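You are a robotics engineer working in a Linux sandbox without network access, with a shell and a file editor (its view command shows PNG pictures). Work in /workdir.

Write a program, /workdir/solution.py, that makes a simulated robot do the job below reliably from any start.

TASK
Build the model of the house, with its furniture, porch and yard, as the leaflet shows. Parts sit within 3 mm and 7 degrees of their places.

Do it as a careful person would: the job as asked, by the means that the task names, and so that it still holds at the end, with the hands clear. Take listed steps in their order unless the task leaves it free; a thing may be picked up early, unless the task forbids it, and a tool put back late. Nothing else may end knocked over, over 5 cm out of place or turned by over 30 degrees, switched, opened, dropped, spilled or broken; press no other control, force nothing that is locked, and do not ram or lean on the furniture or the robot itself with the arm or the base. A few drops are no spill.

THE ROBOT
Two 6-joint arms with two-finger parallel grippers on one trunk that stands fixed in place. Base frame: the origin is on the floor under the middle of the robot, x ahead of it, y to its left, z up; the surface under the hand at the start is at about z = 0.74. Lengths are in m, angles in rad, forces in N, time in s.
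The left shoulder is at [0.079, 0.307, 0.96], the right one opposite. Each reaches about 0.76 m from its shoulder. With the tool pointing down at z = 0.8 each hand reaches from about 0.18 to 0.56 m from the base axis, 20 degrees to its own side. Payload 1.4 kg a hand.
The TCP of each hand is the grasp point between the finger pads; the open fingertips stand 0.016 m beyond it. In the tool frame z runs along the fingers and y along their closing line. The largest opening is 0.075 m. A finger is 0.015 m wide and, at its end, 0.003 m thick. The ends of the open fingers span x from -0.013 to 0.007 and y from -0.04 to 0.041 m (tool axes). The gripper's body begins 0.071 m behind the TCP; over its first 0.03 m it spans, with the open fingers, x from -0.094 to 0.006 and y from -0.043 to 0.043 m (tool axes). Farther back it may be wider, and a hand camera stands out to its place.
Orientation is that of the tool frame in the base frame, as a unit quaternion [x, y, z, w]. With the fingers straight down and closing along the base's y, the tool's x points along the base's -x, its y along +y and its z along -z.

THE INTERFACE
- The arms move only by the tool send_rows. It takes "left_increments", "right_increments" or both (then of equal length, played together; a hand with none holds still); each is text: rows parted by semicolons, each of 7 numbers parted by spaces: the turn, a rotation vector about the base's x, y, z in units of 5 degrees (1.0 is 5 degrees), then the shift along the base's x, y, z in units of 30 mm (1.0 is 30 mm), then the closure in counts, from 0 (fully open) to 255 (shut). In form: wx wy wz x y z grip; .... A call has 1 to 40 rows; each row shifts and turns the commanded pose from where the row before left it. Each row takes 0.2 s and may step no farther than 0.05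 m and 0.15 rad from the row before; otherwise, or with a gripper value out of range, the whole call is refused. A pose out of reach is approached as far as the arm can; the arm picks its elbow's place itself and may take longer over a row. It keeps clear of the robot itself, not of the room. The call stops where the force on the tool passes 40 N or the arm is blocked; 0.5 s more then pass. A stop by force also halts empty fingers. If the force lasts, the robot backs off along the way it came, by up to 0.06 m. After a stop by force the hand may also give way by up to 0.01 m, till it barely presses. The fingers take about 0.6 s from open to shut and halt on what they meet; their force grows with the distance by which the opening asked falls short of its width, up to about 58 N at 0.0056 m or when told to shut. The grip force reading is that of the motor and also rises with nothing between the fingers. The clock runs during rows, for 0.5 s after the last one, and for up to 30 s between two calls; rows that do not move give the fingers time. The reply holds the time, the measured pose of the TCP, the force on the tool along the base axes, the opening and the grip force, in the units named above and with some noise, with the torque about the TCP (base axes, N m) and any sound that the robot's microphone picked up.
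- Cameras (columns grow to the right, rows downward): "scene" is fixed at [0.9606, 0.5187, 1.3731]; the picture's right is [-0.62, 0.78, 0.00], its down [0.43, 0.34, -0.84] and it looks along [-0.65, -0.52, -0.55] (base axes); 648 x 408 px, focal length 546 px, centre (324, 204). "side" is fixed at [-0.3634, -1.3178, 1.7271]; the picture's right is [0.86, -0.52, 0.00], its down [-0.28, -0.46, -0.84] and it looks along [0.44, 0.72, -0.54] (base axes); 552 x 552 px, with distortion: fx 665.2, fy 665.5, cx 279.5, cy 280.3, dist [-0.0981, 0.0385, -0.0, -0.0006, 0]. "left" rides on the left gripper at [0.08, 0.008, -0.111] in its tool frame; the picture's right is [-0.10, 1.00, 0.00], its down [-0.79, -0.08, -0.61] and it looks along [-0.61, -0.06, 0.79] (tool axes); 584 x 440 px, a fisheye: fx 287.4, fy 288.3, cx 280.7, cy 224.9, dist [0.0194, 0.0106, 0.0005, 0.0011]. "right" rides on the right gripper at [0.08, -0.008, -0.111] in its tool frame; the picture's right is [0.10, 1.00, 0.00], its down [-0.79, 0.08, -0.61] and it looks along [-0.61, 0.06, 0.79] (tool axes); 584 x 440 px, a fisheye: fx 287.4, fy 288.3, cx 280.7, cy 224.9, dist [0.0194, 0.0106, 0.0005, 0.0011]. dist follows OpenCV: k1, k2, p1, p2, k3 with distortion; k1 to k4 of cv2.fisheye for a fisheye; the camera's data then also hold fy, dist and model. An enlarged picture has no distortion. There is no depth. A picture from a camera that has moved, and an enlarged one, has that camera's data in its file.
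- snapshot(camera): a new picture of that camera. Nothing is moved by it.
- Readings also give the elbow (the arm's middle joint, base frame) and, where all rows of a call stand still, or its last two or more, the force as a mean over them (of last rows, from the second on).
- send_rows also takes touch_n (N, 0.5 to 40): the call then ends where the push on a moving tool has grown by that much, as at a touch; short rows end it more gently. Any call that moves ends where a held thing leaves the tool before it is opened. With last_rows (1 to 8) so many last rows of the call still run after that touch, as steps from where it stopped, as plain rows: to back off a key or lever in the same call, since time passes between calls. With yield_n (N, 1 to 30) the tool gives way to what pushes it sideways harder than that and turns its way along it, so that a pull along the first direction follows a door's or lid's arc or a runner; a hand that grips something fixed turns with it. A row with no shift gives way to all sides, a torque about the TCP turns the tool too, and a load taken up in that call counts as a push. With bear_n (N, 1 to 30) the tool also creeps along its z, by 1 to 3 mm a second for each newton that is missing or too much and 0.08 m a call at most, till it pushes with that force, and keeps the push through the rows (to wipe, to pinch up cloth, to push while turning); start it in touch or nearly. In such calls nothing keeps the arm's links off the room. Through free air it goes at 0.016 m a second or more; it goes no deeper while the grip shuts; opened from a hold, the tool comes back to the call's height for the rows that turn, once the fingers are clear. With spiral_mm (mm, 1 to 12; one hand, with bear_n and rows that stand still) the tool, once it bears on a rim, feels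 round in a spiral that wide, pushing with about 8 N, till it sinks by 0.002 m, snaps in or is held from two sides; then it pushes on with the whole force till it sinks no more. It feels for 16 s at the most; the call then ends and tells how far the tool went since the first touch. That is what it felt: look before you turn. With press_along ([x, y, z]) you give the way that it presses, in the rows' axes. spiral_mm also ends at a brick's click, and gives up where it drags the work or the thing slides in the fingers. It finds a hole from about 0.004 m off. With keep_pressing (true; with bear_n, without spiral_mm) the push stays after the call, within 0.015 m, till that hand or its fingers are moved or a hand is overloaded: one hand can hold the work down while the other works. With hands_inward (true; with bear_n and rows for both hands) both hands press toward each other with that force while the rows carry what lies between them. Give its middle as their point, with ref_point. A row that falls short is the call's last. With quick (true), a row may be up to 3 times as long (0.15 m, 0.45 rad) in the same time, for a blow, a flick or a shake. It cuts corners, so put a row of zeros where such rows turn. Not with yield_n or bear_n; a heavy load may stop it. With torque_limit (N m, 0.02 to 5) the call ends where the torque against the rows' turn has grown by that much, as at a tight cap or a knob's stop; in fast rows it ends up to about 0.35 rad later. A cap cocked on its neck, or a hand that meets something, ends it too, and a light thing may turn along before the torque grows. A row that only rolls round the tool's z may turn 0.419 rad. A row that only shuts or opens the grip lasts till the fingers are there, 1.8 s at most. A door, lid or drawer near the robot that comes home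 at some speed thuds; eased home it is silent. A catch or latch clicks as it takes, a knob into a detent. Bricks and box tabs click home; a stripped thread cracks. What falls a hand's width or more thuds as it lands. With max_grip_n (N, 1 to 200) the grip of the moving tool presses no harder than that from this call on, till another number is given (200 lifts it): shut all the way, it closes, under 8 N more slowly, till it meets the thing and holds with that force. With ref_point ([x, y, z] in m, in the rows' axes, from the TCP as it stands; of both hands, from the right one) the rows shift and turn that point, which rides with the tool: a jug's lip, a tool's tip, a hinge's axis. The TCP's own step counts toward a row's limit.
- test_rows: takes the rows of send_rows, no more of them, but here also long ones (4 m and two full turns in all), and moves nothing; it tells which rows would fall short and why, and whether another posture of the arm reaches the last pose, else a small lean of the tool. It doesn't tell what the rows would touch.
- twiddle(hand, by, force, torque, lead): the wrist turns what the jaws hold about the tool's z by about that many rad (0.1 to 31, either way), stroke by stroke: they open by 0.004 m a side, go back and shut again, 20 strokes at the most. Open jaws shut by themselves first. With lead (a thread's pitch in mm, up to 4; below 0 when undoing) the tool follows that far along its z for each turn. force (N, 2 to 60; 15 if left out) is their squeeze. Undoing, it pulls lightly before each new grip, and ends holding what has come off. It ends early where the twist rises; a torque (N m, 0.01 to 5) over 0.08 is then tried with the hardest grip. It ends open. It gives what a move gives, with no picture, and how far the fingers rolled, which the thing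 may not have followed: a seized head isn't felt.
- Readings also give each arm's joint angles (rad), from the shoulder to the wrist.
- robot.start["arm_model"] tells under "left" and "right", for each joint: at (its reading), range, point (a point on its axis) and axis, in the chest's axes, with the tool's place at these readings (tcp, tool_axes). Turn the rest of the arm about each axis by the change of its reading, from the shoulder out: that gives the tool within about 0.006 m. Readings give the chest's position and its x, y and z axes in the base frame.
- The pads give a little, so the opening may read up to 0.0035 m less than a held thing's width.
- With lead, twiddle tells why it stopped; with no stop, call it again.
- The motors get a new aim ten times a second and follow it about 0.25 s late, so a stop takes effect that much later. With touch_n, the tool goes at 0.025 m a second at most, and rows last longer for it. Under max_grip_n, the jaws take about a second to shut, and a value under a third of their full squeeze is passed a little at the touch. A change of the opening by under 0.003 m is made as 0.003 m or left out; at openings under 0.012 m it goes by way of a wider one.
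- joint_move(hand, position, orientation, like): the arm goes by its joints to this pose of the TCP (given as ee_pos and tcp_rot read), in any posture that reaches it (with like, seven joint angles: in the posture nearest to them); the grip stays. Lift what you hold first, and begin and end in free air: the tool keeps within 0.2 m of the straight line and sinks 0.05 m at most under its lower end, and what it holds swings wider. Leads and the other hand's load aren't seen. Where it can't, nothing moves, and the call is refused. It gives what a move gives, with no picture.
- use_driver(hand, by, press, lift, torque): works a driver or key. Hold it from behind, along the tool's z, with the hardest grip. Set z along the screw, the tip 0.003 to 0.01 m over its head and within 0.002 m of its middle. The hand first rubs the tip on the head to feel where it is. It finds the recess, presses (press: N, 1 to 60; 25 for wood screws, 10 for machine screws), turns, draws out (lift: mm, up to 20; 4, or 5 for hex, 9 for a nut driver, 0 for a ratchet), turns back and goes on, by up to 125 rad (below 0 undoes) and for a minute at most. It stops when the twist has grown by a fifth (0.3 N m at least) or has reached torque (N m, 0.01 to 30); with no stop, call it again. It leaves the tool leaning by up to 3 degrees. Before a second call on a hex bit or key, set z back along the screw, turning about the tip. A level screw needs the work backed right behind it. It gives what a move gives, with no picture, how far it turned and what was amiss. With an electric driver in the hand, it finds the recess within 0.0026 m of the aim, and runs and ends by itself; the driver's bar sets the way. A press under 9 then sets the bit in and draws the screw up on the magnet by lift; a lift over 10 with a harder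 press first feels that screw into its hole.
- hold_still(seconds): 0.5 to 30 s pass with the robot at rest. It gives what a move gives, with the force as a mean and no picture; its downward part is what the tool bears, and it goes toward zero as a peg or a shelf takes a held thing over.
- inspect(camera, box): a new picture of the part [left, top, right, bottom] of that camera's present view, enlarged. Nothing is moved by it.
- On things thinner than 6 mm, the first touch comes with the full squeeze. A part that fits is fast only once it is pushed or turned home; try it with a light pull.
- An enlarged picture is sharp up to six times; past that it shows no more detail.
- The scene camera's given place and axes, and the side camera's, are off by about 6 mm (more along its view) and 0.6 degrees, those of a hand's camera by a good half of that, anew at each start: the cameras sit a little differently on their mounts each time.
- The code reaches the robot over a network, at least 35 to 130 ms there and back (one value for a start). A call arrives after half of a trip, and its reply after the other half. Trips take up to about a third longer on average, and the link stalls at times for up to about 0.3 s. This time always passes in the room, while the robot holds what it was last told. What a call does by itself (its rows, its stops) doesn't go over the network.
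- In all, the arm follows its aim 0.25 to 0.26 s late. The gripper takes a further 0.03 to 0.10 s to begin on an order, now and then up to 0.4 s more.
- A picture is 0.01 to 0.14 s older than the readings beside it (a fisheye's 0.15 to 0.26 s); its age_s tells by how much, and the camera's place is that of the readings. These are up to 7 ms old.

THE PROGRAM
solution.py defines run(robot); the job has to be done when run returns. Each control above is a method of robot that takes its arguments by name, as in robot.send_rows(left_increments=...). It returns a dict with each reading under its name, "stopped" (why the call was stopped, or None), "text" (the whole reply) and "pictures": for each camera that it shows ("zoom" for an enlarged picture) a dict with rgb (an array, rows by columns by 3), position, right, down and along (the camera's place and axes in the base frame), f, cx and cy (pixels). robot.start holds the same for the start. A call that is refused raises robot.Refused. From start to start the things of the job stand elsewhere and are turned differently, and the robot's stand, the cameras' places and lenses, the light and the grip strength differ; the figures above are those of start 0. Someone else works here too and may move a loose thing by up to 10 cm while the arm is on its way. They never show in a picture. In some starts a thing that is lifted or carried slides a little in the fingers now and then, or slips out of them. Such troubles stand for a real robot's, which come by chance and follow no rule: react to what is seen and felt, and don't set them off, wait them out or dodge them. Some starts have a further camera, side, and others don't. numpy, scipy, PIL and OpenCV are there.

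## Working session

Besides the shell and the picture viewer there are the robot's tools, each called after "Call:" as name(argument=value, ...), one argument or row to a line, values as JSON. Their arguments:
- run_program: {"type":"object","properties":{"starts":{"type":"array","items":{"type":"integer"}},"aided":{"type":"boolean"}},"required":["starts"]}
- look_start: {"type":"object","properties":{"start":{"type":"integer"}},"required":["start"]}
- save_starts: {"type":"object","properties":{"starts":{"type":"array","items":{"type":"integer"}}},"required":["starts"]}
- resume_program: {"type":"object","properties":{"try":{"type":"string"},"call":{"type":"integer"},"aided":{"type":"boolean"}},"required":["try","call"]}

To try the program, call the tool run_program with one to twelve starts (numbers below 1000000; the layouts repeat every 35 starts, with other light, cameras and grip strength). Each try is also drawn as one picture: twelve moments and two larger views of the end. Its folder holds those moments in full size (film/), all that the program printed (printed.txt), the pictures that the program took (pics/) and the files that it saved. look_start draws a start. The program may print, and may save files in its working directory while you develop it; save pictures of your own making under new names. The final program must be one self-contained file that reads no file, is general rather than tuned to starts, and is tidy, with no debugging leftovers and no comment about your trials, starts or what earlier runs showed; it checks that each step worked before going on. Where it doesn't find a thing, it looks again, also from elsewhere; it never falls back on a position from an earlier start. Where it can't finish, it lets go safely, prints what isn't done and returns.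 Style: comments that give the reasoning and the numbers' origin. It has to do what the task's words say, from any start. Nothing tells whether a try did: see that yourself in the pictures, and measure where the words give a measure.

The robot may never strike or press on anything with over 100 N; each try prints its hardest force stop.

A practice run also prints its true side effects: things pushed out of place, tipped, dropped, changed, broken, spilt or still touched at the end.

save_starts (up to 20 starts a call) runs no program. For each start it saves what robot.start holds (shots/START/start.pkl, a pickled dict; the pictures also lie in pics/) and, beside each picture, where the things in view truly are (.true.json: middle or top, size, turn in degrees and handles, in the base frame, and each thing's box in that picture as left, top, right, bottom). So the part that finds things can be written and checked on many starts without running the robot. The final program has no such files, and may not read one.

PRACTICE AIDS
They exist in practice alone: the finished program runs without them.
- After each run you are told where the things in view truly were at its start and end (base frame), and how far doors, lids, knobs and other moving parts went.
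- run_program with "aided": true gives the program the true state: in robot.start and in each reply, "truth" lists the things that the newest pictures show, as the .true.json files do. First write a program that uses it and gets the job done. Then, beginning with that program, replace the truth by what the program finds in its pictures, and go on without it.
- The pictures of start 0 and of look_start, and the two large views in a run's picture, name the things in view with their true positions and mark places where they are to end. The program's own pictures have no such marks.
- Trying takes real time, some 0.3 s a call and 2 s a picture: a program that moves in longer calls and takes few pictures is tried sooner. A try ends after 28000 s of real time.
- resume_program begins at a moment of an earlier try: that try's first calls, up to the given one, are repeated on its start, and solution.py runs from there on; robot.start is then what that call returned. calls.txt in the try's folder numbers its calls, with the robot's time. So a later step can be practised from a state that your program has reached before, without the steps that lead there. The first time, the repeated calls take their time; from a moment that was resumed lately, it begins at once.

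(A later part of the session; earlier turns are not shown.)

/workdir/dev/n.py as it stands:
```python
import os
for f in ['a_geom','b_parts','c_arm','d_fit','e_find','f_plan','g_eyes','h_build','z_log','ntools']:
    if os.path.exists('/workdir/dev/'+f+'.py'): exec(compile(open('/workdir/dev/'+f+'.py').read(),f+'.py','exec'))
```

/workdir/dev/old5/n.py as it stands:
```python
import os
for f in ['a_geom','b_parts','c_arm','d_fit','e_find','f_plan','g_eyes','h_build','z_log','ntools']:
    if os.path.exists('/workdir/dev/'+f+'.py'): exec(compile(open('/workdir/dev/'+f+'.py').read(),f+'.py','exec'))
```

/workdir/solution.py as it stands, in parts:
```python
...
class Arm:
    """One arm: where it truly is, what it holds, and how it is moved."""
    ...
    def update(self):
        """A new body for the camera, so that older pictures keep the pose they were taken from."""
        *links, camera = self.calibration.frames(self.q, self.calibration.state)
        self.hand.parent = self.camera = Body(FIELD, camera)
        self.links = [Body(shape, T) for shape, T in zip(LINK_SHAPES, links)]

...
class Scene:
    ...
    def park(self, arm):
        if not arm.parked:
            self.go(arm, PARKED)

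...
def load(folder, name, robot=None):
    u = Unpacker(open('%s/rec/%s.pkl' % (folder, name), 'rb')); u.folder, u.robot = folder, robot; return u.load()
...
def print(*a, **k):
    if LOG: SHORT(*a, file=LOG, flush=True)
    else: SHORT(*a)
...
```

```bash
cd /workdir/dev; cat d_fit.py e_find.py
```

```text
# ----------------------------------------------------------------------------------------------
# Measuring: the edges of known shapes are fitted to the pictures. Cameras and things are
# adjusted together, so what counts (a part against its hole) doesn't rest on the arm's readings.
# ----------------------------------------------------------------------------------------------

# A body's support, the share of its edges that are found, is about 0.7 where it is and 0.25 where it isn't.
PLAIN, SHOWN, UNTOLD, GONE = 0.62, 0.47, 0.42, 0.31
FAINT = {SOFA: 0.41}  # in place of SHOWN: it has rounded edges, and much the colour of the table


def direction(steps):
    """Which of eight directions these steps in a picture have."""
    return np.round(np.arctan2(steps[..., 1], steps[..., 0]) * 8 / np.pi).astype(int) % 8


class View:
    """A picture, the Body that stands for its camera (x right, y down, z along), and what blocks it."""

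    def __init__(self, picture, camera, blockers=()):
        self.camera, self.blockers = camera, list(blockers)
        self.rgb = np.asarray(picture['rgb'])
        self.size = np.array(self.rgb.shape[1::-1])
        self.f = np.array([picture['f'], picture.get('fy', picture['f'])], float)
        self.centre = np.array([picture['cx'], picture['cy']], float) - 0.5
        self.lens, self.dist = picture.get('model'), picture.get('dist')
        self.claim([], [])

    def image(self):
        return cv2.GaussianBlur(self.rgb.astype(np.float32), (0, 0), 0.8)

    @property
    def eye(self):
        return self.camera.T[:3, 3]

    def pixels(self, rays):
        """Directions in the camera's axes to pixels."""
        x, y, z = np.moveaxis(rays, -1, 0)
        if self.lens == 'fisheye':
            r = np.sqrt(x * x + y * y) + 1e-12
            a = np.arctan2(r, z)
            gain = a / r * np.polyval([*self.dist[::-1], 1], a * a)
            x, y = x * gain, y * gain
        else:
            x, y = x / np.maximum(z, 1e-6), y / np.maximum(z, 1e-6)
            if self.lens:
                k1, k2, p1, p2, k3 = self.dist
                r2 = np.minimum(x * x + y * y, 1.0)
                gain = 1 + r2 * (k1 + r2 * (k2 + r2 * k3))
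                x, y = x * gain + 2 * p1 * x * y + p2 * (r2 + 2 * x * x), y * gain + p1 * (r2 + 2 * y * y) + 2 * p2 * x * y
        return np.stack([x * self.f[0] + self.centre[0], y * self.f[1] + self.centre[1]], -1)

    def project(self, points):
        return self.pixels(apply(inv(self.camera.T), points))

    def rays(self, pixels):
        """Pixels to unit directions in the base frame."""
        xy = (pixels - self.centre) / self.f
        if self.lens == 'fisheye':
            a = r = length(xy)[..., None] + 1e-12
            for _ in range(5):
                a = r / np.polyval([*self.dist[::-1], 1], a * a)
            local = np.concatenate([xy / r * np.sin(a), np.cos(a)], -1)
        else:
            local = np.concatenate([xy, np.ones_like(xy[..., :1])], -1)
            for _ in range(4 if self.lens else 0):
                local[..., :2] += (pixels - self.pixels(local)) / self.f
        return unit(local) @ self.camera.T[:3, :3].T

    def inside(self, pixels, margin=2):
        u, v = np.moveaxis(pixels, -1, 0)
        ok = (u >= margin) & (v >= margin) & (u <= self.size[0] - 1 - margin) & (v <= self.size[1] - 1 - margin)
        if self.lens == 'fisheye':  # its corners are black beyond about 315 px
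            ok &= (u - self.centre[0]) ** 2 + (v - self.centre[1]) ** 2 < 305 ** 2
        return ok

    def frame(self, points, border):
        """The square to enlarge so as to show these points, or None if the whole picture does as well."""
        pixels = self.project(points)
        low, high = pixels.min(0), pixels.max(0)
        side = max((high - low).max() + 2 * border * self.f[0] / length(points - self.eye).mean(), self.size[0] / 6)
        corner = np.clip((low + high - side) / 2, 0, self.size - side)
        return [int(v) for v in (*corner, *(corner + side))] if side < 0.7 * self.size[1] else None

    def sample(self, pixels):
        flat = pixels.reshape(len(pixels), -1, 2).astype(np.float32)
        colours = cv2.remap(self.image, flat, None, cv2.INTER_LINEAR, borderMode=cv2.BORDER_REPLICATE)
        return colours.reshape(*pixels.shape[:-1], 3)

    def depth(self, rays, others):
        """How far these rays get before they meet the other bodies or the robot."""
        return cast([*others, *self.blockers], self.eye, rays)

    def shows(self, points, others):
        ok = self.inside(self.project(points))
        sight = points[ok] - self.eye
        ok[ok] = self.depth(unit(sight), others) > length(sight) - 0.3 * MM
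        return ok

    def edges_of(self, body, others, spacing=6):
        """The edge points of a body that this view should show, every so many pixels, and the steps between them."""
        eye = apply(inv(body.T), self.eye)
        pixel = max(length(eye - body.shape.middle), 0.08) / self.f[0]
        spacing = max(spacing * pixel, 0.5 * MM, body.shape.radius / 60)
        points, along = body.shape.seen_edges(eye, spacing)
        ok = self.shows(apply(body.T, points), [other for other in others if other is not body])
        return points[ok], along[ok] * spacing

    def claim(self, bodies, others, anew=True):
        """Mark the edges of these bodies with their directions: they are no sign of any other body."""
        if anew:
            self.claimers, self.claims = [], np.zeros(self.size[::-1], np.uint8)
        for body in bodies:
            self.claimers.append(body)
            points, steps = self.edges_of(body, others)
            ends = self.project(apply(body.T, np.stack([points - 0.7 * steps, points + 0.7 * steps], 1)))
            width = int(max(4, 1.1 * MM * self.f[0] / length(body.middle - self.eye)))
            directions = direction(ends[:, 1] - ends[:, 0])
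            for k in np.unique(directions):
                cv2.polylines(self.claims, list(np.int32(16 * ends[directions == k])), False, int(k) + 1, width, shift=4)

    def claimed(self, pixels, directions):
        u, v = np.moveaxis((pixels + 0.5).clip(0, self.size - 1).astype(int), -1, 0)
        marks = self.claims[v, u]
        return (marks > 0) & ((marks - directions) % 8 <= 2)


class Matches:
    """For each visible edge point of a body, the strongest steps of colour within reach across it."""

    def __init__(self, view, body, others, reach, spacing=6):
        self.view, self.body = view, body
        self.points, along = view.edges_of(body, others, spacing)
        self.count = len(self.points)
        if not self.count:
            return
        T = inv(view.camera.T) @ body.T
        sight = apply(T, self.points)
        ray = unit(sight)
        self.across = unit(np.cross(ray, along @ T[:3, :3].T))
        # Pixels per radian across the edge, so that all below is in pixels for any lens.
        place = view.pixels(ray)
        tangent = unit(view.pixels(ray + 1e-4 * np.cross(self.across, ray)) - place)
        normal = np.c_[-tangent[:, 1], tangent[:, 0]]
        self.scale = ((view.pixels(ray + 1e-4 * self.across) - place) * normal).sum(1) / 1e-4
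        self.density = np.abs(self.scale) / length(sight)  # pixels per metre
        span, side = (int(np.clip(np.ceil(size * np.median(self.density)), *limits)) for size, limits in ((reach, (3, 60)), (MM, (2, 9))))
        grid = (place[:, None, None] + np.arange(-span - side, span + side + 1)[:, None, None] * normal[:, None, None]
                + np.array([-2, 0, 2])[:, None] * tangent[:, None, None])
        profile = view.sample(grid).mean(2)

        def steps(over, shift=0):
            before, here, after = (profile[:, side + shift + k:][:, :2 * span + 1] for k in (-over, 0, over))
            # Steps in dark places count for more, as they do for the eye.
            return length(after - before) / np.sqrt((here.mean(2) + 40) / 160)

        left, mid, right = (steps(1, shift) / 2 for shift in (-1, 0, 1))
        # The mortar lines make steps too, but a millimetre off them both sides are alike.
        peak = np.where((mid > left) & (mid >= right), np.minimum(mid, steps(side) / 4), 0)
        if body not in view.claimers:
            claimed = view.claimed(grid[:, side:-side, 1], direction(tangent)[:, None])
            peak[claimed] = 0
            self.count -= claimed[:, span].sum()
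        best = np.argsort(-peak, axis=1)[:, :4 + span // 12]
        left, mid, right, peak = (np.take_along_axis(v, best, 1) for v in (left, mid, right, peak))
        self.offsets = best - span + 0.5 * (left - right) / np.minimum(left - 2 * mid + right, -1e-6)
        self.strength = peak ** 2 / (peak ** 2 + 8.0 ** 2) * (peak / (peak.max(1, keepdims=True) + 1e-6)) ** 0.7

    def terms(self, blur):
        """Each point's distance from its likely step, in blurs; its weight; its place; the distance's gradient."""
        camera = self.view.camera.T
        world = apply(self.body.T, self.points)
        sight = world - camera[..., None, :3, 3]
        blur = np.maximum(blur * self.density, 1.0)
        normal = self.across @ camera[..., :3, :3].swapaxes(-1, -2) * (self.scale / length(sight) / blur)[..., None]
        gap = (sight * normal).sum(-1)[..., None] - self.offsets / blur[:, None]
        share = self.strength * np.exp(-0.5 * gap ** 2)
        total = share.sum(-1)
        return (share * gap).sum(-1) / (total + 1e-9), total / (total + 0.2), world, normal

    def support(self):
        """How many of the edge points have a clear step right on them."""
        return min(self.terms(0.4 * MM)[1].sum(), self.count) if self.count else 0.0


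def adjust(matches, priors, blurs):
    """Gauss-Newton over the bodies in priors, {body: (pose, covariance)} in their parents' frames.

    Returns their new covariances.
    """
    slot = {body: slice(6 * i, 6 * i + 6) for i, body in enumerate(priors)}
    for blur in blurs:
        H, g = np.zeros((6 * len(slot),) * 2), np.zeros(6 * len(slot))
        for body, (T, covariance) in priors.items():
            H[slot[body], slot[body]] = np.linalg.inv(covariance)
            g[slot[body]] = np.linalg.solve(covariance, difference(body.local, T))
        frames = {body: (body.T[:3, 3], body.parent.T[:3, :3] if body.parent else np.eye(3)) for body in slot}
        for m in matches:
            residual, weight, world, normal = m.terms(blur)
            # A point is good to half a blur. Neighbours share their errors, so no more than 60 count.
            w = 2 * np.sqrt(weight * min(1, 60 / m.count))
            J = np.zeros((len(world), len(g)))
            for sign, moved in ((1, m.body), (-1, m.view.camera)):
                for body in frames.keys() & moved.lineage():
                    origin, axes = frames[body]
                    J[:, slot[body]] += np.c_[np.cross(world - origin, normal) @ axes, normal @ axes] * (sign * w[:, None])
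            H += J.T @ J
            g += J.T @ (residual * w)
        step = -np.linalg.solve(H, g)
        for body in slot:
            body.local = nudged(body.local, step[slot[body]])
    covariance = np.linalg.inv(H)
    return {body: covariance[slot[body], slot[body]] for body in slot}


def fit(pairs, others, priors, reach):
    """Fit each (view, body), searching ever nearer. Returns the last matches and the covariances."""
    for reach in np.geomspace(reach, 1.2 * MM, max(2, int(np.log2(reach / (0.6 * MM)) + 0.7))):
        matches = [m for m in (Matches(view, body, others, reach) for view, body in pairs) if m.count > 3]
        pairs = [(m.view, m.body) for m in matches]
        covariances = adjust(matches, priors, np.geomspace(reach / 2, reach / 5, 4))
    return matches, covariances


def support(matches, body=None):
    """The share of the edge points (of this body) that were found. A mere handful leaves it untold."""
    own = [m for m in matches if body in (None, m.body)]
    return (sum(m.support() for m in own) + 20 * UNTOLD) / (sum(m.count for m in own) + 20)


def distinct(shape, poses, apart, count):
    """The first so many poses that differ from all before them by more than apart."""
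    corners = apply(poses, np.array([shape.low, shape.high, (shape.low[0], shape.high[1], shape.low[2])]))
    kept, free = [], np.ones(len(poses), bool)
    while free.any() and len(kept) < count:
        kept.append(free.argmax())
        free &= length(corners - corners[kept[-1]]).max(1) > apart
    return poses[kept]


def best_fit(pairs, others, body, covariance):
    """Fit a body that may be off by this much, or, if it doesn't show plainly there, by more. Its support.

    Parallel edges leave false fits beside the true one, so the fits start from the likeliest of many poses.
    """
    shape, T, results = body.shape, body.local, []
    for doubt in (covariance, 6 * covariance):
        body.local, poses = T, scattered(T, doubt, 1000)
        reach = max(5 * MM, np.percentile(length(apply(poses, shape.corners) - apply(T, shape.corners)).max(1), 80))
        matches = [m for m in (Matches(view, seen, others, reach, 14) for view, seen in pairs) if m.count > 3]
        for blur, count in ((reach / 6, 50), (reach / 10, 5)):
            body.local = poses
            votes = sum((m.terms(blur)[1].sum(-1) for m in matches), np.zeros(len(poses)))
            best = distinct(shape, poses[np.argsort(-votes)], 2 * MM, count)
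            poses = np.concatenate([scattered(start, doubt / 12, 14) for start in best])
        for body.local, reach in ((T, 1.2 * MM), *((start, 2.5 * MM) for start in (T, *best))):
            shown = support(fit(pairs, others, {body: (T, doubt)}, reach)[0])
            # Of two fits that show about equally well, the nearer one is the likelier.
            off = difference(body.local, T)
            results.append((shown - 0.02 * np.sqrt(off @ np.linalg.solve(covariance, off)), shown, body.local))
        _, shown, body.local = max(results, key=lambda result: result[0])
        if shown > PLAIN:
            break
    return shown


# ----------------------------------------------------------------------------------------------
# Finding: many poses of a shape are scored against all pictures at once, and the best are bred on.
# ----------------------------------------------------------------------------------------------

# The paints as the cameras show them in middling light.
COLOURS = {'beige': (206, 183, 141), 'blue': (90, 100, 104), 'brick': (106, 58, 43), 'brown': (78, 50, 31),
           'chimney': (128, 64, 49), 'green': (103, 128, 68), 'grey': (85, 81, 76), 'leaf': (59, 81, 47),
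           'orange': (200, 115, 60), 'red': (172, 85, 70), 'rug': (66, 38, 28), 'slate': (95, 91, 90),
           'sofa': (105, 81, 52), 'tan': (105, 80, 55), 'trunk': (55, 43, 26), 'white': (178, 162, 138),
           'yellow': (158, 122, 42)}
# Directions all round, about 14 degrees apart.
LOOKS = (about(2, np.arange(200) * 2.39996) @ about(1, np.arccos(np.linspace(0.995, -0.995, 200))))[:, :, 2]
SAMPLES = 48
FAN = np.cos((np.arange(8)[:, None] - np.arange(0, 8, 2)) * np.pi / 8) ** 2  # how much each edge direction has of four others
# The scores from which a find is worth a closer look, is believed after one, and needs none; no wrong pose gets the last.
FOUND, LIKELY, SURE, CERTAIN = 0.19, 0.28, 0.36, 0.6


def tone(rgb):
    """Hue and brightness, in units of how much light and shade change them."""
    r, g, b = np.moveaxis(np.log(np.asarray(rgb, np.float32) + 10), -1, 0)
    return np.stack([(r - g) / 0.15, (b - g) / 0.18, (r + g + b) / 3 / 0.55], -1)


@functools.cache
def appearance(shape, look):
    """What shows of a shape from one direction: rows of edge point, its direction, face point, its tone."""
    eye = shape.middle + LOOKS[look] * max(0.25, 2 * shape.radius)
    points, along = shape.seen_edges(eye, shape.radius / 16)
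    rays = unit(RANDOM.uniform(shape.low, shape.high, (400, 3)) - eye)
    reach = shape.cast(eye, rays)
    faces = eye + rays[np.isfinite(reach)] * reach[np.isfinite(reach), None]
    faces = [(*point, *tone(COLOURS[name])) for point, name in zip(faces, shape.colours(faces)) if name] or [(np.nan,) * 6]
    return np.c_[np.resize(RANDOM.permutation(np.c_[points, unit(along)]), (SAMPLES, 6)), np.resize(faces, (SAMPLES, 6))].astype(np.float32)


def edge_maps(view):
    """For each pixel, how far it is (in thirds of a pixel) to an edge of each of eight directions."""
    gain = 8 / np.sqrt((view.image.mean(2, keepdims=True) + 40) / 160)
    dx, dy = (cv2.Sobel(view.image, cv2.CV_32F, *order, scale=1 / 8) * gain for order in ((1, 0), (0, 1)))
    floor = max(16, 2.5 * np.median(np.hypot(dx, dy).max(2)))  # well above this camera's grain
    edges = cv2.Canny(dx.astype(np.int16), dy.astype(np.int16), floor, 1.7 * floor, L2gradient=True) > 0
    slant = np.arctan2(2 * (dx * dy).sum(2), (dx * dx - dy * dy).sum(2)) / 2 + np.pi / 2
    maps = [cv2.distanceTransform(np.uint8(~edges | (np.abs(np.sin(slant - k * np.pi / 8)) > 0.33)), cv2.DIST_L2, 3)
            for k in range(8)]
    return np.minimum(3 * np.stack(maps, -1), 255).astype(np.uint8)


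class Search:
    """Some pictures, and the bodies that are known to stand in them."""
    STEP = 4  # pixels between the rays that tell what the known bodies hide

    def __init__(self, views, known):
        self.views, self.known = views, list(known)
        self.edges, self.tones = [edge_maps(view) for view in views], [tone(view.image) for view in views]
        grids = [np.stack(np.meshgrid(*(np.arange(0, n, self.STEP) + 1.5 for n in view.size)), -1) for view in views]
        self.rays = [view.rays(grid).reshape(-1, 3) for view, grid in zip(views, grids)]
        self.depths = [view.depth(rays, known).reshape(grid.shape[:2]) for view, rays, grid in zip(views, self.rays, grids)]
        for view in views:
            view.claim(known, known)

    def add(self, body):
        self.known.append(body)
        for view, rays, depth in zip(self.views, self.rays, self.depths):
            np.minimum(depth, body.cast(view.eye, rays).reshape(depth.shape), out=depth)
            view.claim([body], self.known, anew=False)

    def prospects(self, shape, middles):
        """By view and by place: the pixel of a shape's middle, the pixels to a metre there, and whether it shows."""
        for view, depth in zip(self.views, self.depths):
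            sight = apply(inv(view.camera.T), middles)
            pixels, density = view.pixels(sight), view.f[0] / length(sight)
            u, v = (pixels + 0.5).clip(0, view.size - 1).astype(int).T
            clear = view.inside(pixels) & (depth[v // self.STEP, u // self.STEP] > length(sight))
            near = view.inside(pixels, -0.7 * shape.radius * density) & (sight[:, 2] > 0)
            yield u, v, density, clear * 0.5 + near * 0.5

    def score(self, shape, poses, blur, rough=False):
        """How well the shape shows at each pose, from 0 to 1, with edges allowed to be off by blur.

        A rough score makes do with a quarter of the samples, in each pose's three best views.
        """
        total, weight = np.zeros(len(poses)), np.zeros(len(poses))
        samples = SAMPLES // 4 if rough else SAMPLES
        _, _, densities, shown = np.stack(list(self.prospects(shape, apply(poses, shape.middle))), 1)
        ranks = np.argsort(np.argsort(-densities * shown, 0), 0)
        used = (shown > 0) & (ranks < (3 if rough else 8))
        for view, edges, tones, depth, density, some in zip(self.views, self.edges, self.tones, self.depths, densities, used):
            for chunk in np.array_split(np.flatnonzero(some), some.sum() // 2000 + 1) if some.any() else ():
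                M = (inv(view.camera.T) @ poses[chunk]).astype(np.float32)
                looks, which = np.unique((-apply(M, shape.middle)[:, None] @ M[:, :3, :3] @ LOOKS.T)[:, 0].argmax(1), return_inverse=True)
                rows = np.array([appearance(shape, look)[:samples] for look in looks])[which]

                def lookup(points):
                    pixels = np.nan_to_num(view.pixels(points), nan=-9)
                    u, v = np.moveaxis((pixels + 0.5).clip(0, view.size - 1).astype(int), -1, 0)
                    return pixels, u, v, view.inside(pixels) & (depth[v // self.STEP, u // self.STEP] > length(points) - 8 * MM)

                points = apply(M, rows[..., :3])
                pixels, u, v, seen = lookup(points)
                k = direction(view.pixels(points + 1e-3 * rows[..., 3:6] @ M[:, :3, :3].swapaxes(1, 2)) - pixels)
                width = 3 * np.maximum(blur * density[chunk], 1.2)[:, None]
                along, across = (np.exp(-0.5 * (edges[v, u, (k + n) % 8] / width) ** 2) for n in (0, 4))
                # In clutter there are edges of every direction; those across count against.
                telling = seen * np.where(view.claimed(pixels, k), 0.2, 1)
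                hits = (along - 0.4 * along * across) * telling * (telling > 0.5)
                line = hits.sum(1) / (telling.sum(1) + 1)
                # Long lines of other things fit a shape's edges of one direction only; so its worst direction counts, too.
                worst = (((hits[:, None] @ FAN[k])[:, 0] + line[:, None]) / ((telling[:, None] @ FAN[k])[:, 0] + 1)).min(1)
                line = np.sqrt(line * worst)
                _, u, v, lit = lookup(apply(M, rows[:, :samples // 2, 6:9]))
                alike = np.nan_to_num(np.exp(-0.5 * length(tones[v, u] - rows[:, :samples // 2, 9:]) ** 2))
                paint = ((alike * lit).sum(1) + 0.5) / (lit.sum(1) + 1)
                # A picture counts as far as it shows the shape whole and large.
                share = seen.mean(1) * np.minimum(shape.radius * density[chunk] / 30, 1)
                total[chunk] += share * line * (0.25 + 0.75 * paint)
                weight[chunk] += share
        return total / (weight + 0.15)

    def likely(self, shape, places):
        """The places, raised onto what is under them; first those with the shape's colours and edges all round."""
        places = np.c_[places[:, :2], self.ground(places)]
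        paints = tone([COLOURS[solid.colour] for solid in shape.solids if solid.colour])
        sums = np.zeros((3, len(places)))
        prospects = self.prospects(shape, places + Z * 0.6 * (shape.high - shape.low).min())
        for edges, tones, (u, v, density, shown) in zip(self.edges, self.tones, prospects):
            radius = shape.radius * density
            weight = (shown == 1) * np.minimum(radius / 30, 1) ** 2
            sums += (weight, weight * np.exp(-0.5 * length(tones[v, u][:, None] - paints).min(1) ** 2),
                     weight * np.exp(-0.5 * (edges[v, u] / (3 * 0.6 * radius[:, None])) ** 2).mean(1))
        return places[np.argsort(-sums[1] * sums[2] / (sums[0] + 0.15) ** 2)]

    def ground(self, points):
        """The height of the known bodies under these points."""
        sky = np.r_[points.mean(0)[:2], 100]
        rays = unit(points - sky)
        return 100 + rays[:, 2] * cast(self.known, sky, rays)

    def seeds(self, kind, rests, places):
        """The poses of a kind resting in these ways at these places, turned all round."""
        step = min(1.3 * grid_step(kind.shape) / kind.shape.radius, 30 * DEG)
        poses = []
        for rest in rests:
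            full = 2 * np.pi / (len(kind.turns) if abs(rest[2, 2]) > 0.99 else 1)
            turns = about(2, np.linspace(0, full, int(np.ceil(full / step)), endpoint=False))
            poses.append((pose(turns[:, None], places) @ rest).reshape(-1, 4, 4))
        return np.concatenate(poses)

    def breed(self, shape, seeds, scatter, blur, keep=4):
        """The best few distinct poses near the seeds. scatter is how far off a seed may be."""
        if len(seeds) > 3000:
            lots = np.array_split(seeds, len(seeds) // 8000 + 1)  # to spare memory
            scores = np.concatenate([self.score(shape, lot, blur, rough=True) for lot in lots])
            seeds = seeds[np.argsort(-scores)[:max(1000, len(seeds) // 40)]]
        poses = distinct(shape, seeds[np.argsort(-self.score(shape, seeds, blur))], 2 * blur, 12 * keep)
        centring = pose(p=shape.middle)
        for narrowing, count in ((0.8, 8), (0.6, 5), (0.45, 3), (0.3, 2), (0.2, 1)):
            changes = RANDOM.normal(size=(len(poses), 32, 6)) * scatter * narrowing
            changes[:, 0] = 0
            changes[:, :12, [0, 1, 5]] = 0  # most things stand level on what is under them
            children = nudged(poses[:, None] @ centring, changes) @ inv(centring)
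            scores = self.score(shape, children.reshape(-1, 4, 4), blur * narrowing).reshape(len(poses), -1)
            poses = children[np.arange(len(poses)), scores.argmax(1)][np.argsort(-scores.max(1))]
            poses = distinct(shape, poses, blur, count * keep)
        return poses

    def sound(self, shape, poses):
        """1 for a pose that rests on the known bodies; less if it hangs in the air or sticks in them."""
        inside = (gaps(apply(poses, shape.core), 0, self.known) < -0.5 * MM).mean(1)
        resting = gaps(apply(poses, shape.skin(6 * MM)), 0, self.known).min(1) < 4 * MM
        return np.clip(1.25 - 4 * inside, 0, 1) * np.where(resting, 1, 0.6)

    def polish(self, shape, poses, covariance, reach):
        """Fit each of these poses; the best score and pose."""
        results = []
        for T in poses:
            body = Body(shape, T)
            fit([(view, body) for view in self.views], self.known, {body: (T, covariance)}, reach)
            results.append(body.T)
        scores = self.score(shape, np.array(results), 0.7 * MM) * self.sound(shape, np.array(results))
        return scores.max(), results[scores.argmax()]

    def best(self, shape, seeds, scatter, blur):
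        return self.polish(shape, self.breed(shape, seeds, scatter, blur), np.diag(scatter ** 2), 0.7 * blur)

    def find(self, kind, rests, places):
        """The best score and pose of a part that lies loose at one of these places."""
        step = grid_step(kind.shape)
        tilt = min(8, 0.25 / kind.shape.radius)  # what a step of the mat's height does to a part of this size
        scatter = six((tilt, tilt, min(12, 0.6 * step / kind.shape.radius / DEG)), (0.6 * step / MM, 0.6 * step / MM, 3))
        return self.best(kind.shape, self.seeds(kind, rests, places), scatter, 0.6 * step)

    def near(self, kind, T, loose):
        """The best score and pose of a part that is about at T, but may lean, face the other way or, if loose, lie anyhow."""
        shape = kind.shape
        scatter = six(min(10, 0.4 / shape.radius), 4)
        ways = [T] + [T @ at(yaw=180)] * (len(kind.turns) == 1)
        poses = [self.breed(shape, scattered(way, np.diag((1.5 * scatter) ** 2), 1500), scatter, 3 * MM) for way in ways]
        results = [self.polish(shape, [T, *np.concatenate(poses)], np.diag(scatter ** 2), 2.5 * MM)]
        if loose and results[0][0] < CERTAIN:
            places = grid(shape, *(apply(T, shape.middle) + np.array([[-0.6], [0.7]]) * shape.radius))
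            places[:, 2] = self.ground(places)
            results += [self.find(kind, [rest], places) for rest in kind.rests]
        return max(results, key=lambda result: result[0])


def lattice(xs, ys, yaws):
    x, y, yaw = (v.ravel() for v in np.meshgrid(xs, ys, yaws))
    return at(x, y, 0, yaw)


def grid_step(shape):
    return max(5 * MM, shape.radius / 12)


def grid(shape, low, high):
    """Places over a rectangle of the table, as close as a search for this shape needs them."""
    x, y = np.meshgrid(*(np.arange(a, b, grid_step(shape)) for a, b in zip(low[:2], high[:2])))
    return np.c_[x.ravel(), y.ravel(), np.full(x.size, TABLE_TOP)]
```

```bash
cd /workdir/dev; cat > l6.py <<'E'
from n import *
b=load('/workdir/runs/039_start259','s0734')
left,right=b.arms
def follow(self,path,*a,**k):
    self.q=self.aim=np.array(path[-1]); self.update(); print('  move',self.name,self.q.round(2))
Arm.follow=follow
b.park(right)
E
python3 l6.py; ./mkfinal; python3 unused.py; wc ../solution.py; grep -c "dev only" ../solution.py; cp ../solution.py final1.py
```

```text
  move left [-0.6  -0.05  1.85  1.3   1.57  0.  ]
  move right [ 1.49 -0.47  2.55  0.48  2.62  1.69]
  move right [-0.6  -0.05  1.85  1.3   1.57  0.  ]
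unused [('run', 2660)]
undefined {'trouble', 'refusal'}
2675 149
882     def open(self, opening):
1980                 arm.open(opening)
2232         arm.open(self.roomiest(arm, [arm.hand.T], arm.opening + MM + LEAVE_GAP * np.array([3, 2, 1.5, 1]), obstacles))
2245         arm.open(opening)
2275             arm.open(max(width + TAKE_GAP, arm.opening + LEAVE_GAP))
2630                 print(f'Step {len(self.done) + 1}: {trouble}.')
2666             print(f'Looking round: {trouble}.')
2674     print('Not in place: ' + ', '.join(undone) + '.' if undone else 'The house is built.')
  2674  19109 147493 ../solution.py
0
```

Call:
run_program(
  starts=[276,277,279,249,256,260,262,248],
)

```text
start 276: the program ran to its end; ended at 2439 s after 970 calls; force stops 0; side effects: none; picture: runs/040_start276/film.png
truly, at the start (base frame, m): model lawn base middle [0.38, -0.096, 0.76], turned -90.0 degrees; brick doorway wall middle [0.281, 0.154, 0.788], turned -90.0 degrees; long brick wall middle [0.371, 0.154, 0.788], turned -90.0 degrees; short brick wall middle [0.475, 0.088, 0.788], turned 0.0 degrees; short brick wall middle [0.476, 0.178, 0.788], turned 0.0 degrees; long blue wall middle [0.236, 0.154, 0.788], turned -90.0 degrees; long blue wall middle [0.326, 0.154, 0.788], turned -90.0 degrees; short blue wall middle [0.475, 0.133, 0.788], turned 0.0 degrees; short blue wall middle [0.476, 0.223, 0.788], turned 0.0 degrees; tiny dining table middle [0.274, 0.27, 0.764], turned -151.0 degrees; tiny sofa middle [0.438, 0.39, 0.755], turned 159.0 degrees; tiny bed middle [0.489, 0.29, 0.764], turned 120.0 degrees; porch column middle [0.503, -0.487, 0.785], turned -90.0 degrees; porch column middle [0.293, -0.486, 0.785], turned -90.0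 degrees; porch roof middle [0.32, 0.367, 0.759], turned 140.0 degrees; model tree middle [0.348, -0.486, 0.786], turned -90.0 degrees
truly, at the end (base frame, m): model lawn base middle [0.38, -0.096, 0.76], turned -90.0 degrees; brick doorway wall middle [0.356, -0.096, 0.798], turned -90.0 degrees; long brick wall middle [0.46, -0.096, 0.798], turned -90.0 degrees; short brick wall middle [0.407, -0.168, 0.798], turned 0.0 degrees; short brick wall middle [0.408, -0.025, 0.798], turned 0.0 degrees; long blue wall middle [0.46, -0.097, 0.871], turned -91.0 degrees; long blue wall middle [0.356, -0.096, 0.871], turned -90.0 degrees; short blue wall middle [0.407, -0.168, 0.871], turned -1.0 degrees; short blue wall middle [0.409, -0.024, 0.871], turned 0.0 degrees; tiny dining table middle [0.408, -0.128, 0.778], turned -90.0 degrees; tiny sofa middle [0.42, -0.068, 0.778], turned -90.0 degrees; tiny bed middle [0.408, -0.138, 0.851], turned -91.0 degrees; porch column middle [0.328, -0.115, 0.795], turned 90.0 degrees; porch column middle [0.328, -0.077, 0.795], turned 90.0 degrees; porch roof middle [0.327, -0.096, 0.833], turned 90.0 degrees; model tree middle [0.314, 0.004, 0.796], turned -26.0 degrees
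The house is built.

start 277: the program ran to its end; ended at 2219 s after 944 calls; force stops 0; side effects: none; picture: runs/040_start277/film.png
truly, at the start (base frame, m): model lawn base middle [0.349, -0.051, 0.76], turned -90.0 degrees; brick doorway wall middle [0.248, 0.199, 0.788], turned -90.0 degrees; long brick wall middle [0.338, 0.199, 0.788], turned -90.0 degrees; short brick wall middle [0.443, 0.134, 0.788], turned 0.0 degrees; short brick wall middle [0.443, 0.224, 0.788], turned 0.0 degrees; long blue wall middle [0.203, 0.199, 0.788], turned -90.0 degrees; long blue wall middle [0.293, 0.199, 0.788], turned -90.0 degrees; short blue wall middle [0.443, 0.179, 0.788], turned 0.0 degrees; short blue wall middle [0.443, 0.269, 0.788], turned 0.0 degrees; tiny dining table middle [0.218, 0.334, 0.764], turned -90.0 degrees; tiny sofa middle [0.295, 0.312, 0.764], turned -33.0 degrees; tiny bed middle [0.341, 0.42, 0.759], turned 134.0 degrees; porch column middle [0.474, -0.441, 0.785], turned -90.0 degrees; porch column middle [0.264, -0.441, 0.785], turned -90.0 degrees; porch roof middle [0.445, 0.383, 0.761], turned -27.0 degrees; model tree middle [0.319, -0.441, 0.786], turned -90.0 degrees
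truly, at the end (base frame, m): model lawn base middle [0.349, -0.051, 0.76], turned -90.0 degrees; brick doorway wall middle [0.324, -0.051, 0.798], turned -90.0 degrees; long brick wall middle [0.429, -0.051, 0.798], turned -90.0 degrees; short brick wall middle [0.377, -0.123, 0.798], turned 0.0 degrees; short brick wall middle [0.377, 0.021, 0.798], turned 0.0 degrees; long blue wall middle [0.429, -0.051, 0.871], turned -90.0 degrees; long blue wall middle [0.325, -0.05, 0.871], turned -90.0 degrees; short blue wall middle [0.378, -0.123, 0.871], turned 0.0 degrees; short blue wall middle [0.377, 0.021, 0.871], turned 0.0 degrees; tiny sofa middle [0.389, -0.023, 0.778], turned -90.0 degrees; tiny bed middle [0.378, -0.093, 0.851], turned -90.0 degrees; porch column middle [0.296, -0.07, 0.795], turned 0.0 degrees; porch column middle [0.296, -0.032, 0.795], turned 90.0 degrees; porch roof middle [0.296, -0.051, 0.833], turned -90.0 degrees; model tree middle [0.283, 0.049, 0.796], turned -42.0 degrees; model tree middle [0.411, -0.159, 0.796], turned -155.0 degrees
The house is built.

start 279: the program ran to its end; ended at 2644 s after 1111 calls; force stops 0; side effects: none; picture: runs/040_start279/film.png
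truly, at the start (base frame, m): model lawn base middle [0.345, -0.1, 0.76], turned -90.0 degrees; brick doorway wall middle [0.245, 0.15, 0.788], turned -90.0 degrees; long brick wall middle [0.335, 0.15, 0.788], turned -90.0 degrees; short brick wall middle [0.44, 0.085, 0.788], turned 0.0 degrees; short brick wall middle [0.44, 0.175, 0.788], turned 0.0 degrees; long blue wall middle [0.2, 0.15, 0.788], turned -90.0 degrees; long blue wall middle [0.29, 0.15, 0.788], turned -90.0 degrees; short blue wall middle [0.44, 0.13, 0.788], turned 0.0 degrees; short blue wall middle [0.44, 0.22, 0.788], turned 0.0 degrees; tiny dining table middle [0.24, 0.366, 0.76], turned -174.0 degrees; tiny sofa middle [0.37, 0.288, 0.764], turned 82.0 degrees; tiny bed middle [0.336, 0.39, 0.755], turned 152.0 degrees; porch column middle [0.47, -0.49, 0.785], turned -90.0 degrees; porch column middle [0.26, -0.49, 0.785], turned -90.0 degrees; porch roof middle [0.495, 0.338, 0.761], turned -123.0 degrees; model tree middle [0.314, -0.467, 0.782], turned -118.0 degrees
truly, at the end (base frame, m): model lawn base middle [0.345, -0.1, 0.76], turned -90.0 degrees; brick doorway wall middle [0.321, -0.1, 0.798], turned -90.0 degrees; long brick wall middle [0.426, -0.1, 0.798], turned -90.0 degrees; short brick wall middle [0.373, -0.172, 0.798], turned 0.0 degrees; short brick wall middle [0.373, -0.028, 0.798], turned 0.0 degrees; long blue wall middle [0.425, -0.099, 0.871], turned -90.0 degrees; long blue wall middle [0.32, -0.1, 0.871], turned -89.0 degrees; short blue wall middle [0.373, -0.171, 0.871], turned 0.0 degrees; short blue wall middle [0.372, -0.027, 0.871], turned 0.0 degrees; tiny bed middle [0.373, -0.141, 0.851], turned -90.0 degrees; porch column middle [0.293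, -0.119, 0.795], turned 90.0 degrees; porch column middle [0.293, -0.081, 0.795], turned 90.0 degrees; porch roof middle [0.292, -0.101, 0.833], turned 90.0 degrees; model tree middle [0.279, 0.0, 0.796], turned 15.0 degrees; model tree middle [0.407, -0.208, 0.796], turned 148.0 degrees; tiny yard sign middle [0.275, -0.188, 0.787], turned -90.0 degrees
Step 5: the short brick wall did not go in.
The house is built.

start 249: the program ran to its end; ended at 2381 s after 1005 calls; force stops 0; side effects: none; picture: runs/040_start249/film.png
truly, at the start (base frame, m): model lawn base middle [0.341, -0.08, 0.76], turned -96.0 degrees; brick doorway wall middle [0.245, 0.15, 0.788], turned -90.0 degrees; long brick wall middle [0.335, 0.15, 0.788], turned -90.0 degrees; short brick wall middle [0.44, 0.085, 0.788], turned 0.0 degrees; short brick wall middle [0.44, 0.175, 0.788], turned 0.0 degrees; long blue wall middle [0.2, 0.15, 0.788], turned -90.0 degrees; long blue wall middle [0.29, 0.15, 0.788], turned -90.0 degrees; short blue wall middle [0.44, 0.13, 0.788], turned 0.0 degrees; short blue wall middle [0.44, 0.22, 0.788], turned 0.0 degrees; tiny dining table middle [0.215, 0.285, 0.764], turned -90.0 degrees; tiny sofa middle [0.522, 0.406, 0.755], turned -99.0 degrees; tiny bed middle [0.357, 0.323, 0.764], turned 106.0 degrees; porch column middle [0.47, -0.49, 0.785], turned -90.0 degrees; porch column middle [0.26, -0.49, 0.785], turned -90.0 degrees; porch roof middle [0.459, 0.348, 0.761], turned -42.0 degrees; model tree middle [0.315, -0.49, 0.786], turned -90.0 degrees
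truly, at the end (base frame, m): model lawn base middle [0.341, -0.08, 0.76], turned -96.0 degrees; brick doorway wall middle [0.317, -0.077, 0.798], turned -96.0 degrees; long brick wall middle [0.421, -0.088, 0.798], turned -96.0 degrees; short brick wall middle [0.361, -0.155, 0.798], turned -6.0 degrees; short brick wall middle [0.377, -0.011, 0.798], turned -6.0 degrees; long blue wall middle [0.422, -0.089, 0.871], turned -96.0 degrees; long blue wall middle [0.318, -0.077, 0.871], turned -96.0 degrees; short blue wall middle [0.362, -0.155, 0.871], turned -6.0 degrees; short blue wall middle [0.378, -0.011, 0.871], turned -6.0 degrees; tiny dining table middle [0.365, -0.115, 0.778], turned 84.0 degrees; tiny sofa middle [0.384, -0.057, 0.778], turned -96.0 degrees; tiny bed middle [0.366, -0.125, 0.851], turned -96.0 degrees; porch column middle [0.287, -0.093, 0.795], turned 84.0 degrees; porch column middle [0.291, -0.055, 0.795], turned -6.0 degrees; porch roof middle [0.289, -0.075, 0.833], turned -96.0 degrees; model tree middle [0.286, 0.027, 0.796], turned -72.0 degrees
The house is built.

start 256: the program ran to its end; ended at 2544 s after 989 calls; force stops 0; side effects: none; picture: runs/040_start256/film.png
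truly, at the start (base frame, m): model lawn base middle [0.374, -0.099, 0.76], turned -91.0 degrees; brick doorway wall middle [0.278, 0.152, 0.788], turned -91.0 degrees; long brick wall middle [0.368, 0.151, 0.788], turned -91.0 degrees; short brick wall middle [0.472, 0.084, 0.788], turned -1.0 degrees; short brick wall middle [0.473, 0.174, 0.788], turned -1.0 degrees; long blue wall middle [0.233, 0.153, 0.788], turned -91.0 degrees; long blue wall middle [0.323, 0.152, 0.788], turned -91.0 degrees; short blue wall middle [0.473, 0.129, 0.788], turned -1.0 degrees; short blue wall middle [0.474, 0.219, 0.788], turned -1.0 degrees; tiny dining table middle [0.275, 0.35, 0.764], turned -92.0 degrees; tiny sofa middle [0.319, 0.294, 0.764], turned 32.0 degrees; tiny bed middle [0.468, 0.299, 0.764], turned 95.0 degrees; porch column middle [0.494, -0.491, 0.785], turned -91.0 degrees; porch column middle [0.284, -0.488, 0.785], turned -91.0 degrees; porch roof middle [0.397, 0.36, 0.76], turned 52.0 degrees; model tree middle [0.334, -0.458, 0.782], turned -108.0 degrees
truly, at the end (base frame, m): model lawn base middle [0.374, -0.099, 0.76], turned -91.0 degrees; brick doorway wall middle [0.35, -0.099, 0.798], turned -91.0 degrees; long brick wall middle [0.454, -0.1, 0.798], turned -91.0 degrees; short brick wall middle [0.402, -0.172, 0.798], turned -1.0 degrees; short brick wall middle [0.404, -0.028, 0.798], turned -1.0 degrees; long blue wall middle [0.455, -0.1, 0.871], turned -91.0 degrees; long blue wall middle [0.351, -0.099, 0.871], turned -91.0 degrees; short blue wall middle [0.402, -0.172, 0.871], turned -1.0 degrees; short blue wall middle [0.404, -0.028, 0.871], turned -1.0 degrees; tiny dining table middle [0.402, -0.132, 0.778], turned 89.0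 degrees; tiny sofa middle [0.415, -0.072, 0.778], turned -91.0 degrees; tiny bed middle [0.403, -0.142, 0.851], turned -91.0 degrees; porch column middle [0.322, -0.118, 0.795], turned 89.0 degrees; porch column middle [0.323, -0.08, 0.795], turned 89.0 degrees; porch roof middle [0.322, -0.099, 0.833], turned -91.0 degrees; model tree middle [0.31, 0.002, 0.796], turned 96.0 degrees
The house is built.

start 260: the program ran to its end; ended at 2566 s after 1145 calls; force stops 0; side effects: none; picture: runs/040_start260/film.png
truly, at the start (base frame, m): model lawn base middle [0.445, -0.1, 0.76], turned -90.0 degrees; brick doorway wall middle [0.345, 0.15, 0.788], turned -90.0 degrees; long brick wall middle [0.435, 0.15, 0.788], turned -90.0 degrees; short brick wall middle [0.54, 0.085, 0.788], turned 0.0 degrees; short brick wall middle [0.54, 0.175, 0.788], turned 0.0 degrees; long blue wall middle [0.3, 0.15, 0.788], turned -90.0 degrees; long blue wall middle [0.39, 0.15, 0.788], turned -90.0 degrees; short blue wall middle [0.54, 0.13, 0.788], turned 0.0 degrees; short blue wall middle [0.54, 0.22, 0.788], turned 0.0 degrees; tiny dining table middle [0.341, 0.332, 0.764], turned -72.0 degrees; tiny sofa middle [0.476, 0.304, 0.764], turned 166.0 degrees; tiny bed middle [0.643, 0.33, 0.755], turned -157.0 degrees; porch column middle [0.57, -0.49, 0.785], turned -90.0 degrees; porch column middle [0.36, -0.49, 0.785], turned -90.0 degrees; porch roof middle [0.557, 0.385, 0.752], turned 171.0 degrees; model tree middle [0.419, -0.459, 0.782], turned 77.0 degrees
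truly, at the end (base frame, m): model lawn base middle [0.445, -0.1, 0.76], turned -90.0 degrees; brick doorway wall middle [0.421, -0.1, 0.798], turned -90.0 degrees; long brick wall middle [0.525, -0.101, 0.798], turned -90.0 degrees; short brick wall middle [0.473, -0.172, 0.798], turned 0.0 degrees; short brick wall middle [0.473, -0.028, 0.798], turned 0.0 degrees; long blue wall middle [0.525, -0.099, 0.871], turned -90.0 degrees; long blue wall middle [0.42, -0.1, 0.871], turned -90.0 degrees; short blue wall middle [0.473, -0.172, 0.871], turned 0.0 degrees; short blue wall middle [0.473, -0.027, 0.871], turned 1.0 degrees; tiny dining table middle [0.473, -0.132, 0.778], turned -90.0 degrees; tiny sofa middle [0.485, -0.072, 0.778], turned -90.0 degrees; tiny bed middle [0.473, -0.142, 0.851], turned -90.0 degrees; porch column middle [0.393, -0.119, 0.795], turned -90.0 degrees; porch column middle [0.393, -0.081, 0.795], turned 0.0 degrees; porch roof middle [0.393, -0.101, 0.833], turned 90.0 degrees; model tree middle [0.379, 0.0, 0.796], turned 117.0 degrees
Step 5: no grasp brings the short brick wall to its place.
Step 5: no grasp brings the short brick wall to its place.
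Step 14: the left arm has no free way.
Step 17: the right arm has no free way.
The house is built.

start 262: the program ran to its end; ended at 2505 s after 1052 calls; force stops 0; side effects: none; picture: runs/040_start262/film.png
truly, at the start (base frame, m): model lawn base middle [0.345, -0.05, 0.76], turned -90.0 degrees; brick doorway wall middle [0.245, 0.2, 0.788], turned -90.0 degrees; long brick wall middle [0.335, 0.2, 0.788], turned -90.0 degrees; short brick wall middle [0.44, 0.135, 0.788], turned 0.0 degrees; short brick wall middle [0.44, 0.225, 0.788], turned 0.0 degrees; long blue wall middle [0.2, 0.2, 0.788], turned -90.0 degrees; long blue wall middle [0.29, 0.2, 0.788], turned -90.0 degrees; short blue wall middle [0.44, 0.18, 0.788], turned 0.0 degrees; short blue wall middle [0.44, 0.27, 0.788], turned 0.0 degrees; tiny dining table middle [0.245, 0.383, 0.764], turned 132.0 degrees; tiny sofa middle [0.535, 0.317, 0.755], turned 57.0 degrees; tiny bed middle [0.368, 0.319, 0.764], turned 53.0 degrees; porch column middle [0.47, -0.44, 0.785], turned -90.0 degrees; porch column middle [0.26, -0.44, 0.785], turned -90.0 degrees; porch roof middle [0.499, 0.386, 0.761], turned -169.0 degrees; model tree middle [0.315, -0.44, 0.786], turned -90.0 degrees
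truly, at the end (base frame, m): model lawn base middle [0.345, -0.05, 0.76], turned -90.0 degrees; brick doorway wall middle [0.321, -0.05, 0.798], turned -90.0 degrees; long brick wall middle [0.425, -0.05, 0.798], turned -90.0 degrees; short brick wall middle [0.373, -0.122, 0.798], turned 0.0 degrees; short brick wall middle [0.373, 0.022, 0.798], turned 0.0 degrees; long blue wall middle [0.425, -0.05, 0.871], turned -90.0 degrees; long blue wall middle [0.321, -0.05, 0.871], turned -90.0 degrees; short blue wall middle [0.374, -0.122, 0.871], turned 0.0 degrees; short blue wall middle [0.373, 0.022, 0.871], turned 0.0 degrees; tiny dining table middle [0.373, -0.082, 0.778], turned -90.0 degrees; tiny sofa middle [0.385, -0.022, 0.778], turned -90.0 degrees; tiny bed middle [0.373, -0.092, 0.851], turned -90.0 degrees; porch column middle [0.293, -0.069, 0.795], turned 90.0 degrees; porch column middle [0.293, -0.031, 0.795], turned 90.0 degrees; porch roof middle [0.293, -0.05, 0.833], turned 90.0 degrees; model tree middle [0.279, 0.05, 0.796], turned 48.0 degrees
Step 20: things are not as they were round the place of the chimney pot.
The house is built.

start 248: the program ran to its end; ended at 2432 s after 1035 calls; force stops 0; side effects: none; picture: runs/040_start248/film.png
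truly, at the start (base frame, m): model lawn base middle [0.345, -0.05, 0.76], turned -90.0 degrees; brick doorway wall middle [0.245, 0.2, 0.788], turned -90.0 degrees; long brick wall middle [0.335, 0.2, 0.788], turned -90.0 degrees; short brick wall middle [0.44, 0.135, 0.788], turned 0.0 degrees; short brick wall middle [0.44, 0.225, 0.788], turned 0.0 degrees; long blue wall middle [0.2, 0.2, 0.788], turned -90.0 degrees; long blue wall middle [0.29, 0.2, 0.788], turned -90.0 degrees; short blue wall middle [0.44, 0.18, 0.788], turned 0.0 degrees; short blue wall middle [0.44, 0.27, 0.788], turned 0.0 degrees; tiny dining table middle [0.215, 0.335, 0.764], turned -90.0 degrees; tiny sofa middle [0.532, 0.362, 0.76], turned 135.0 degrees; tiny bed middle [0.367, 0.406, 0.762], turned 18.0 degrees; porch column middle [0.47, -0.44, 0.785], turned -90.0 degrees; porch column middle [0.26, -0.44, 0.785], turned -90.0 degrees; porch roof middle [0.468, 0.437, 0.752], turned -98.0 degrees; model tree middle [0.315, -0.44, 0.786], turned -90.0 degrees
truly, at the end (base frame, m): model lawn base middle [0.345, -0.05, 0.76], turned -90.0 degrees; brick doorway wall middle [0.321, -0.05, 0.798], turned -90.0 degrees; long brick wall middle [0.425, -0.05, 0.798], turned -90.0 degrees; short brick wall middle [0.373, -0.122, 0.798], turned 0.0 degrees; short brick wall middle [0.373, 0.022, 0.798], turned 0.0 degrees; long blue wall middle [0.425, -0.05, 0.871], turned -90.0 degrees; long blue wall middle [0.321, -0.05, 0.871], turned -90.0 degrees; short blue wall middle [0.374, -0.122, 0.871], turned 0.0 degrees; short blue wall middle [0.373, 0.021, 0.871], turned 0.0 degrees; tiny dining table middle [0.373, -0.082, 0.778], turned -90.0 degrees; tiny sofa middle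 [0.385, -0.023, 0.778], turned -90.0 degrees; tiny bed middle [0.374, -0.092, 0.851], turned -90.0 degrees; porch column middle [0.293, -0.069, 0.795], turned 90.0 degrees; porch column middle [0.293, -0.031, 0.795], turned 90.0 degrees; porch roof middle [0.293, -0.051, 0.833], turned 90.0 degrees; model tree middle [0.279, 0.05, 0.796], turned 69.0 degrees
Step 14: the bed sits askew in the fingers.
The house is built.
```

```bash
cd /workdir/dev; cat ends.py; python3 ends.py 040; ls ../runs/040_start248 ../runs/040_start248/film; ls ../runs/040_start248/pics | tail -5; df -h /workdir | tail -1
```

```text
import sys, glob
from PIL import Image, ImageDraw
ds = sorted(glob.glob('/workdir/runs/%s_start*' % sys.argv[1]))
W, H = 420, 330
sheet = Image.new('RGB', (W*4, H*((len(ds)+3)//4)))
for i, d in enumerate(ds):
    im = Image.open(sorted(glob.glob(d+'/film/*.png'))[-1]).convert('RGB')
    w, h = im.size
    im = im.crop((int(w*.2), int(h*.2), int(w*.85), int(h*1.0))).resize((W, H), Image.LANCZOS)
    ImageDraw.Draw(im).text((4, 4), d.split('_')[-1], fill='yellow')
    sheet.paste(im, (W*(i%4), H*(i//4)))
sheet.save('/workdir/v/ends.png')
../runs/040_start248:
calls.txt
film
film.png
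pics
printed.txt
solution.py

../runs/040_start248/film:
00_0s.png
01_57s.png
02_100s.png
03_185s.png
04_369s.png
05_574s.png
06_801s.png
07_1115s.png
08_1382s.png
09_1714s.png
10_2003s.png
11_2432s.png
991_right.png
993_zoom.json
993_zoom.png
998_zoom.json
998_zoom.png
/dev/vda        252G   41G   42G  50% /
```

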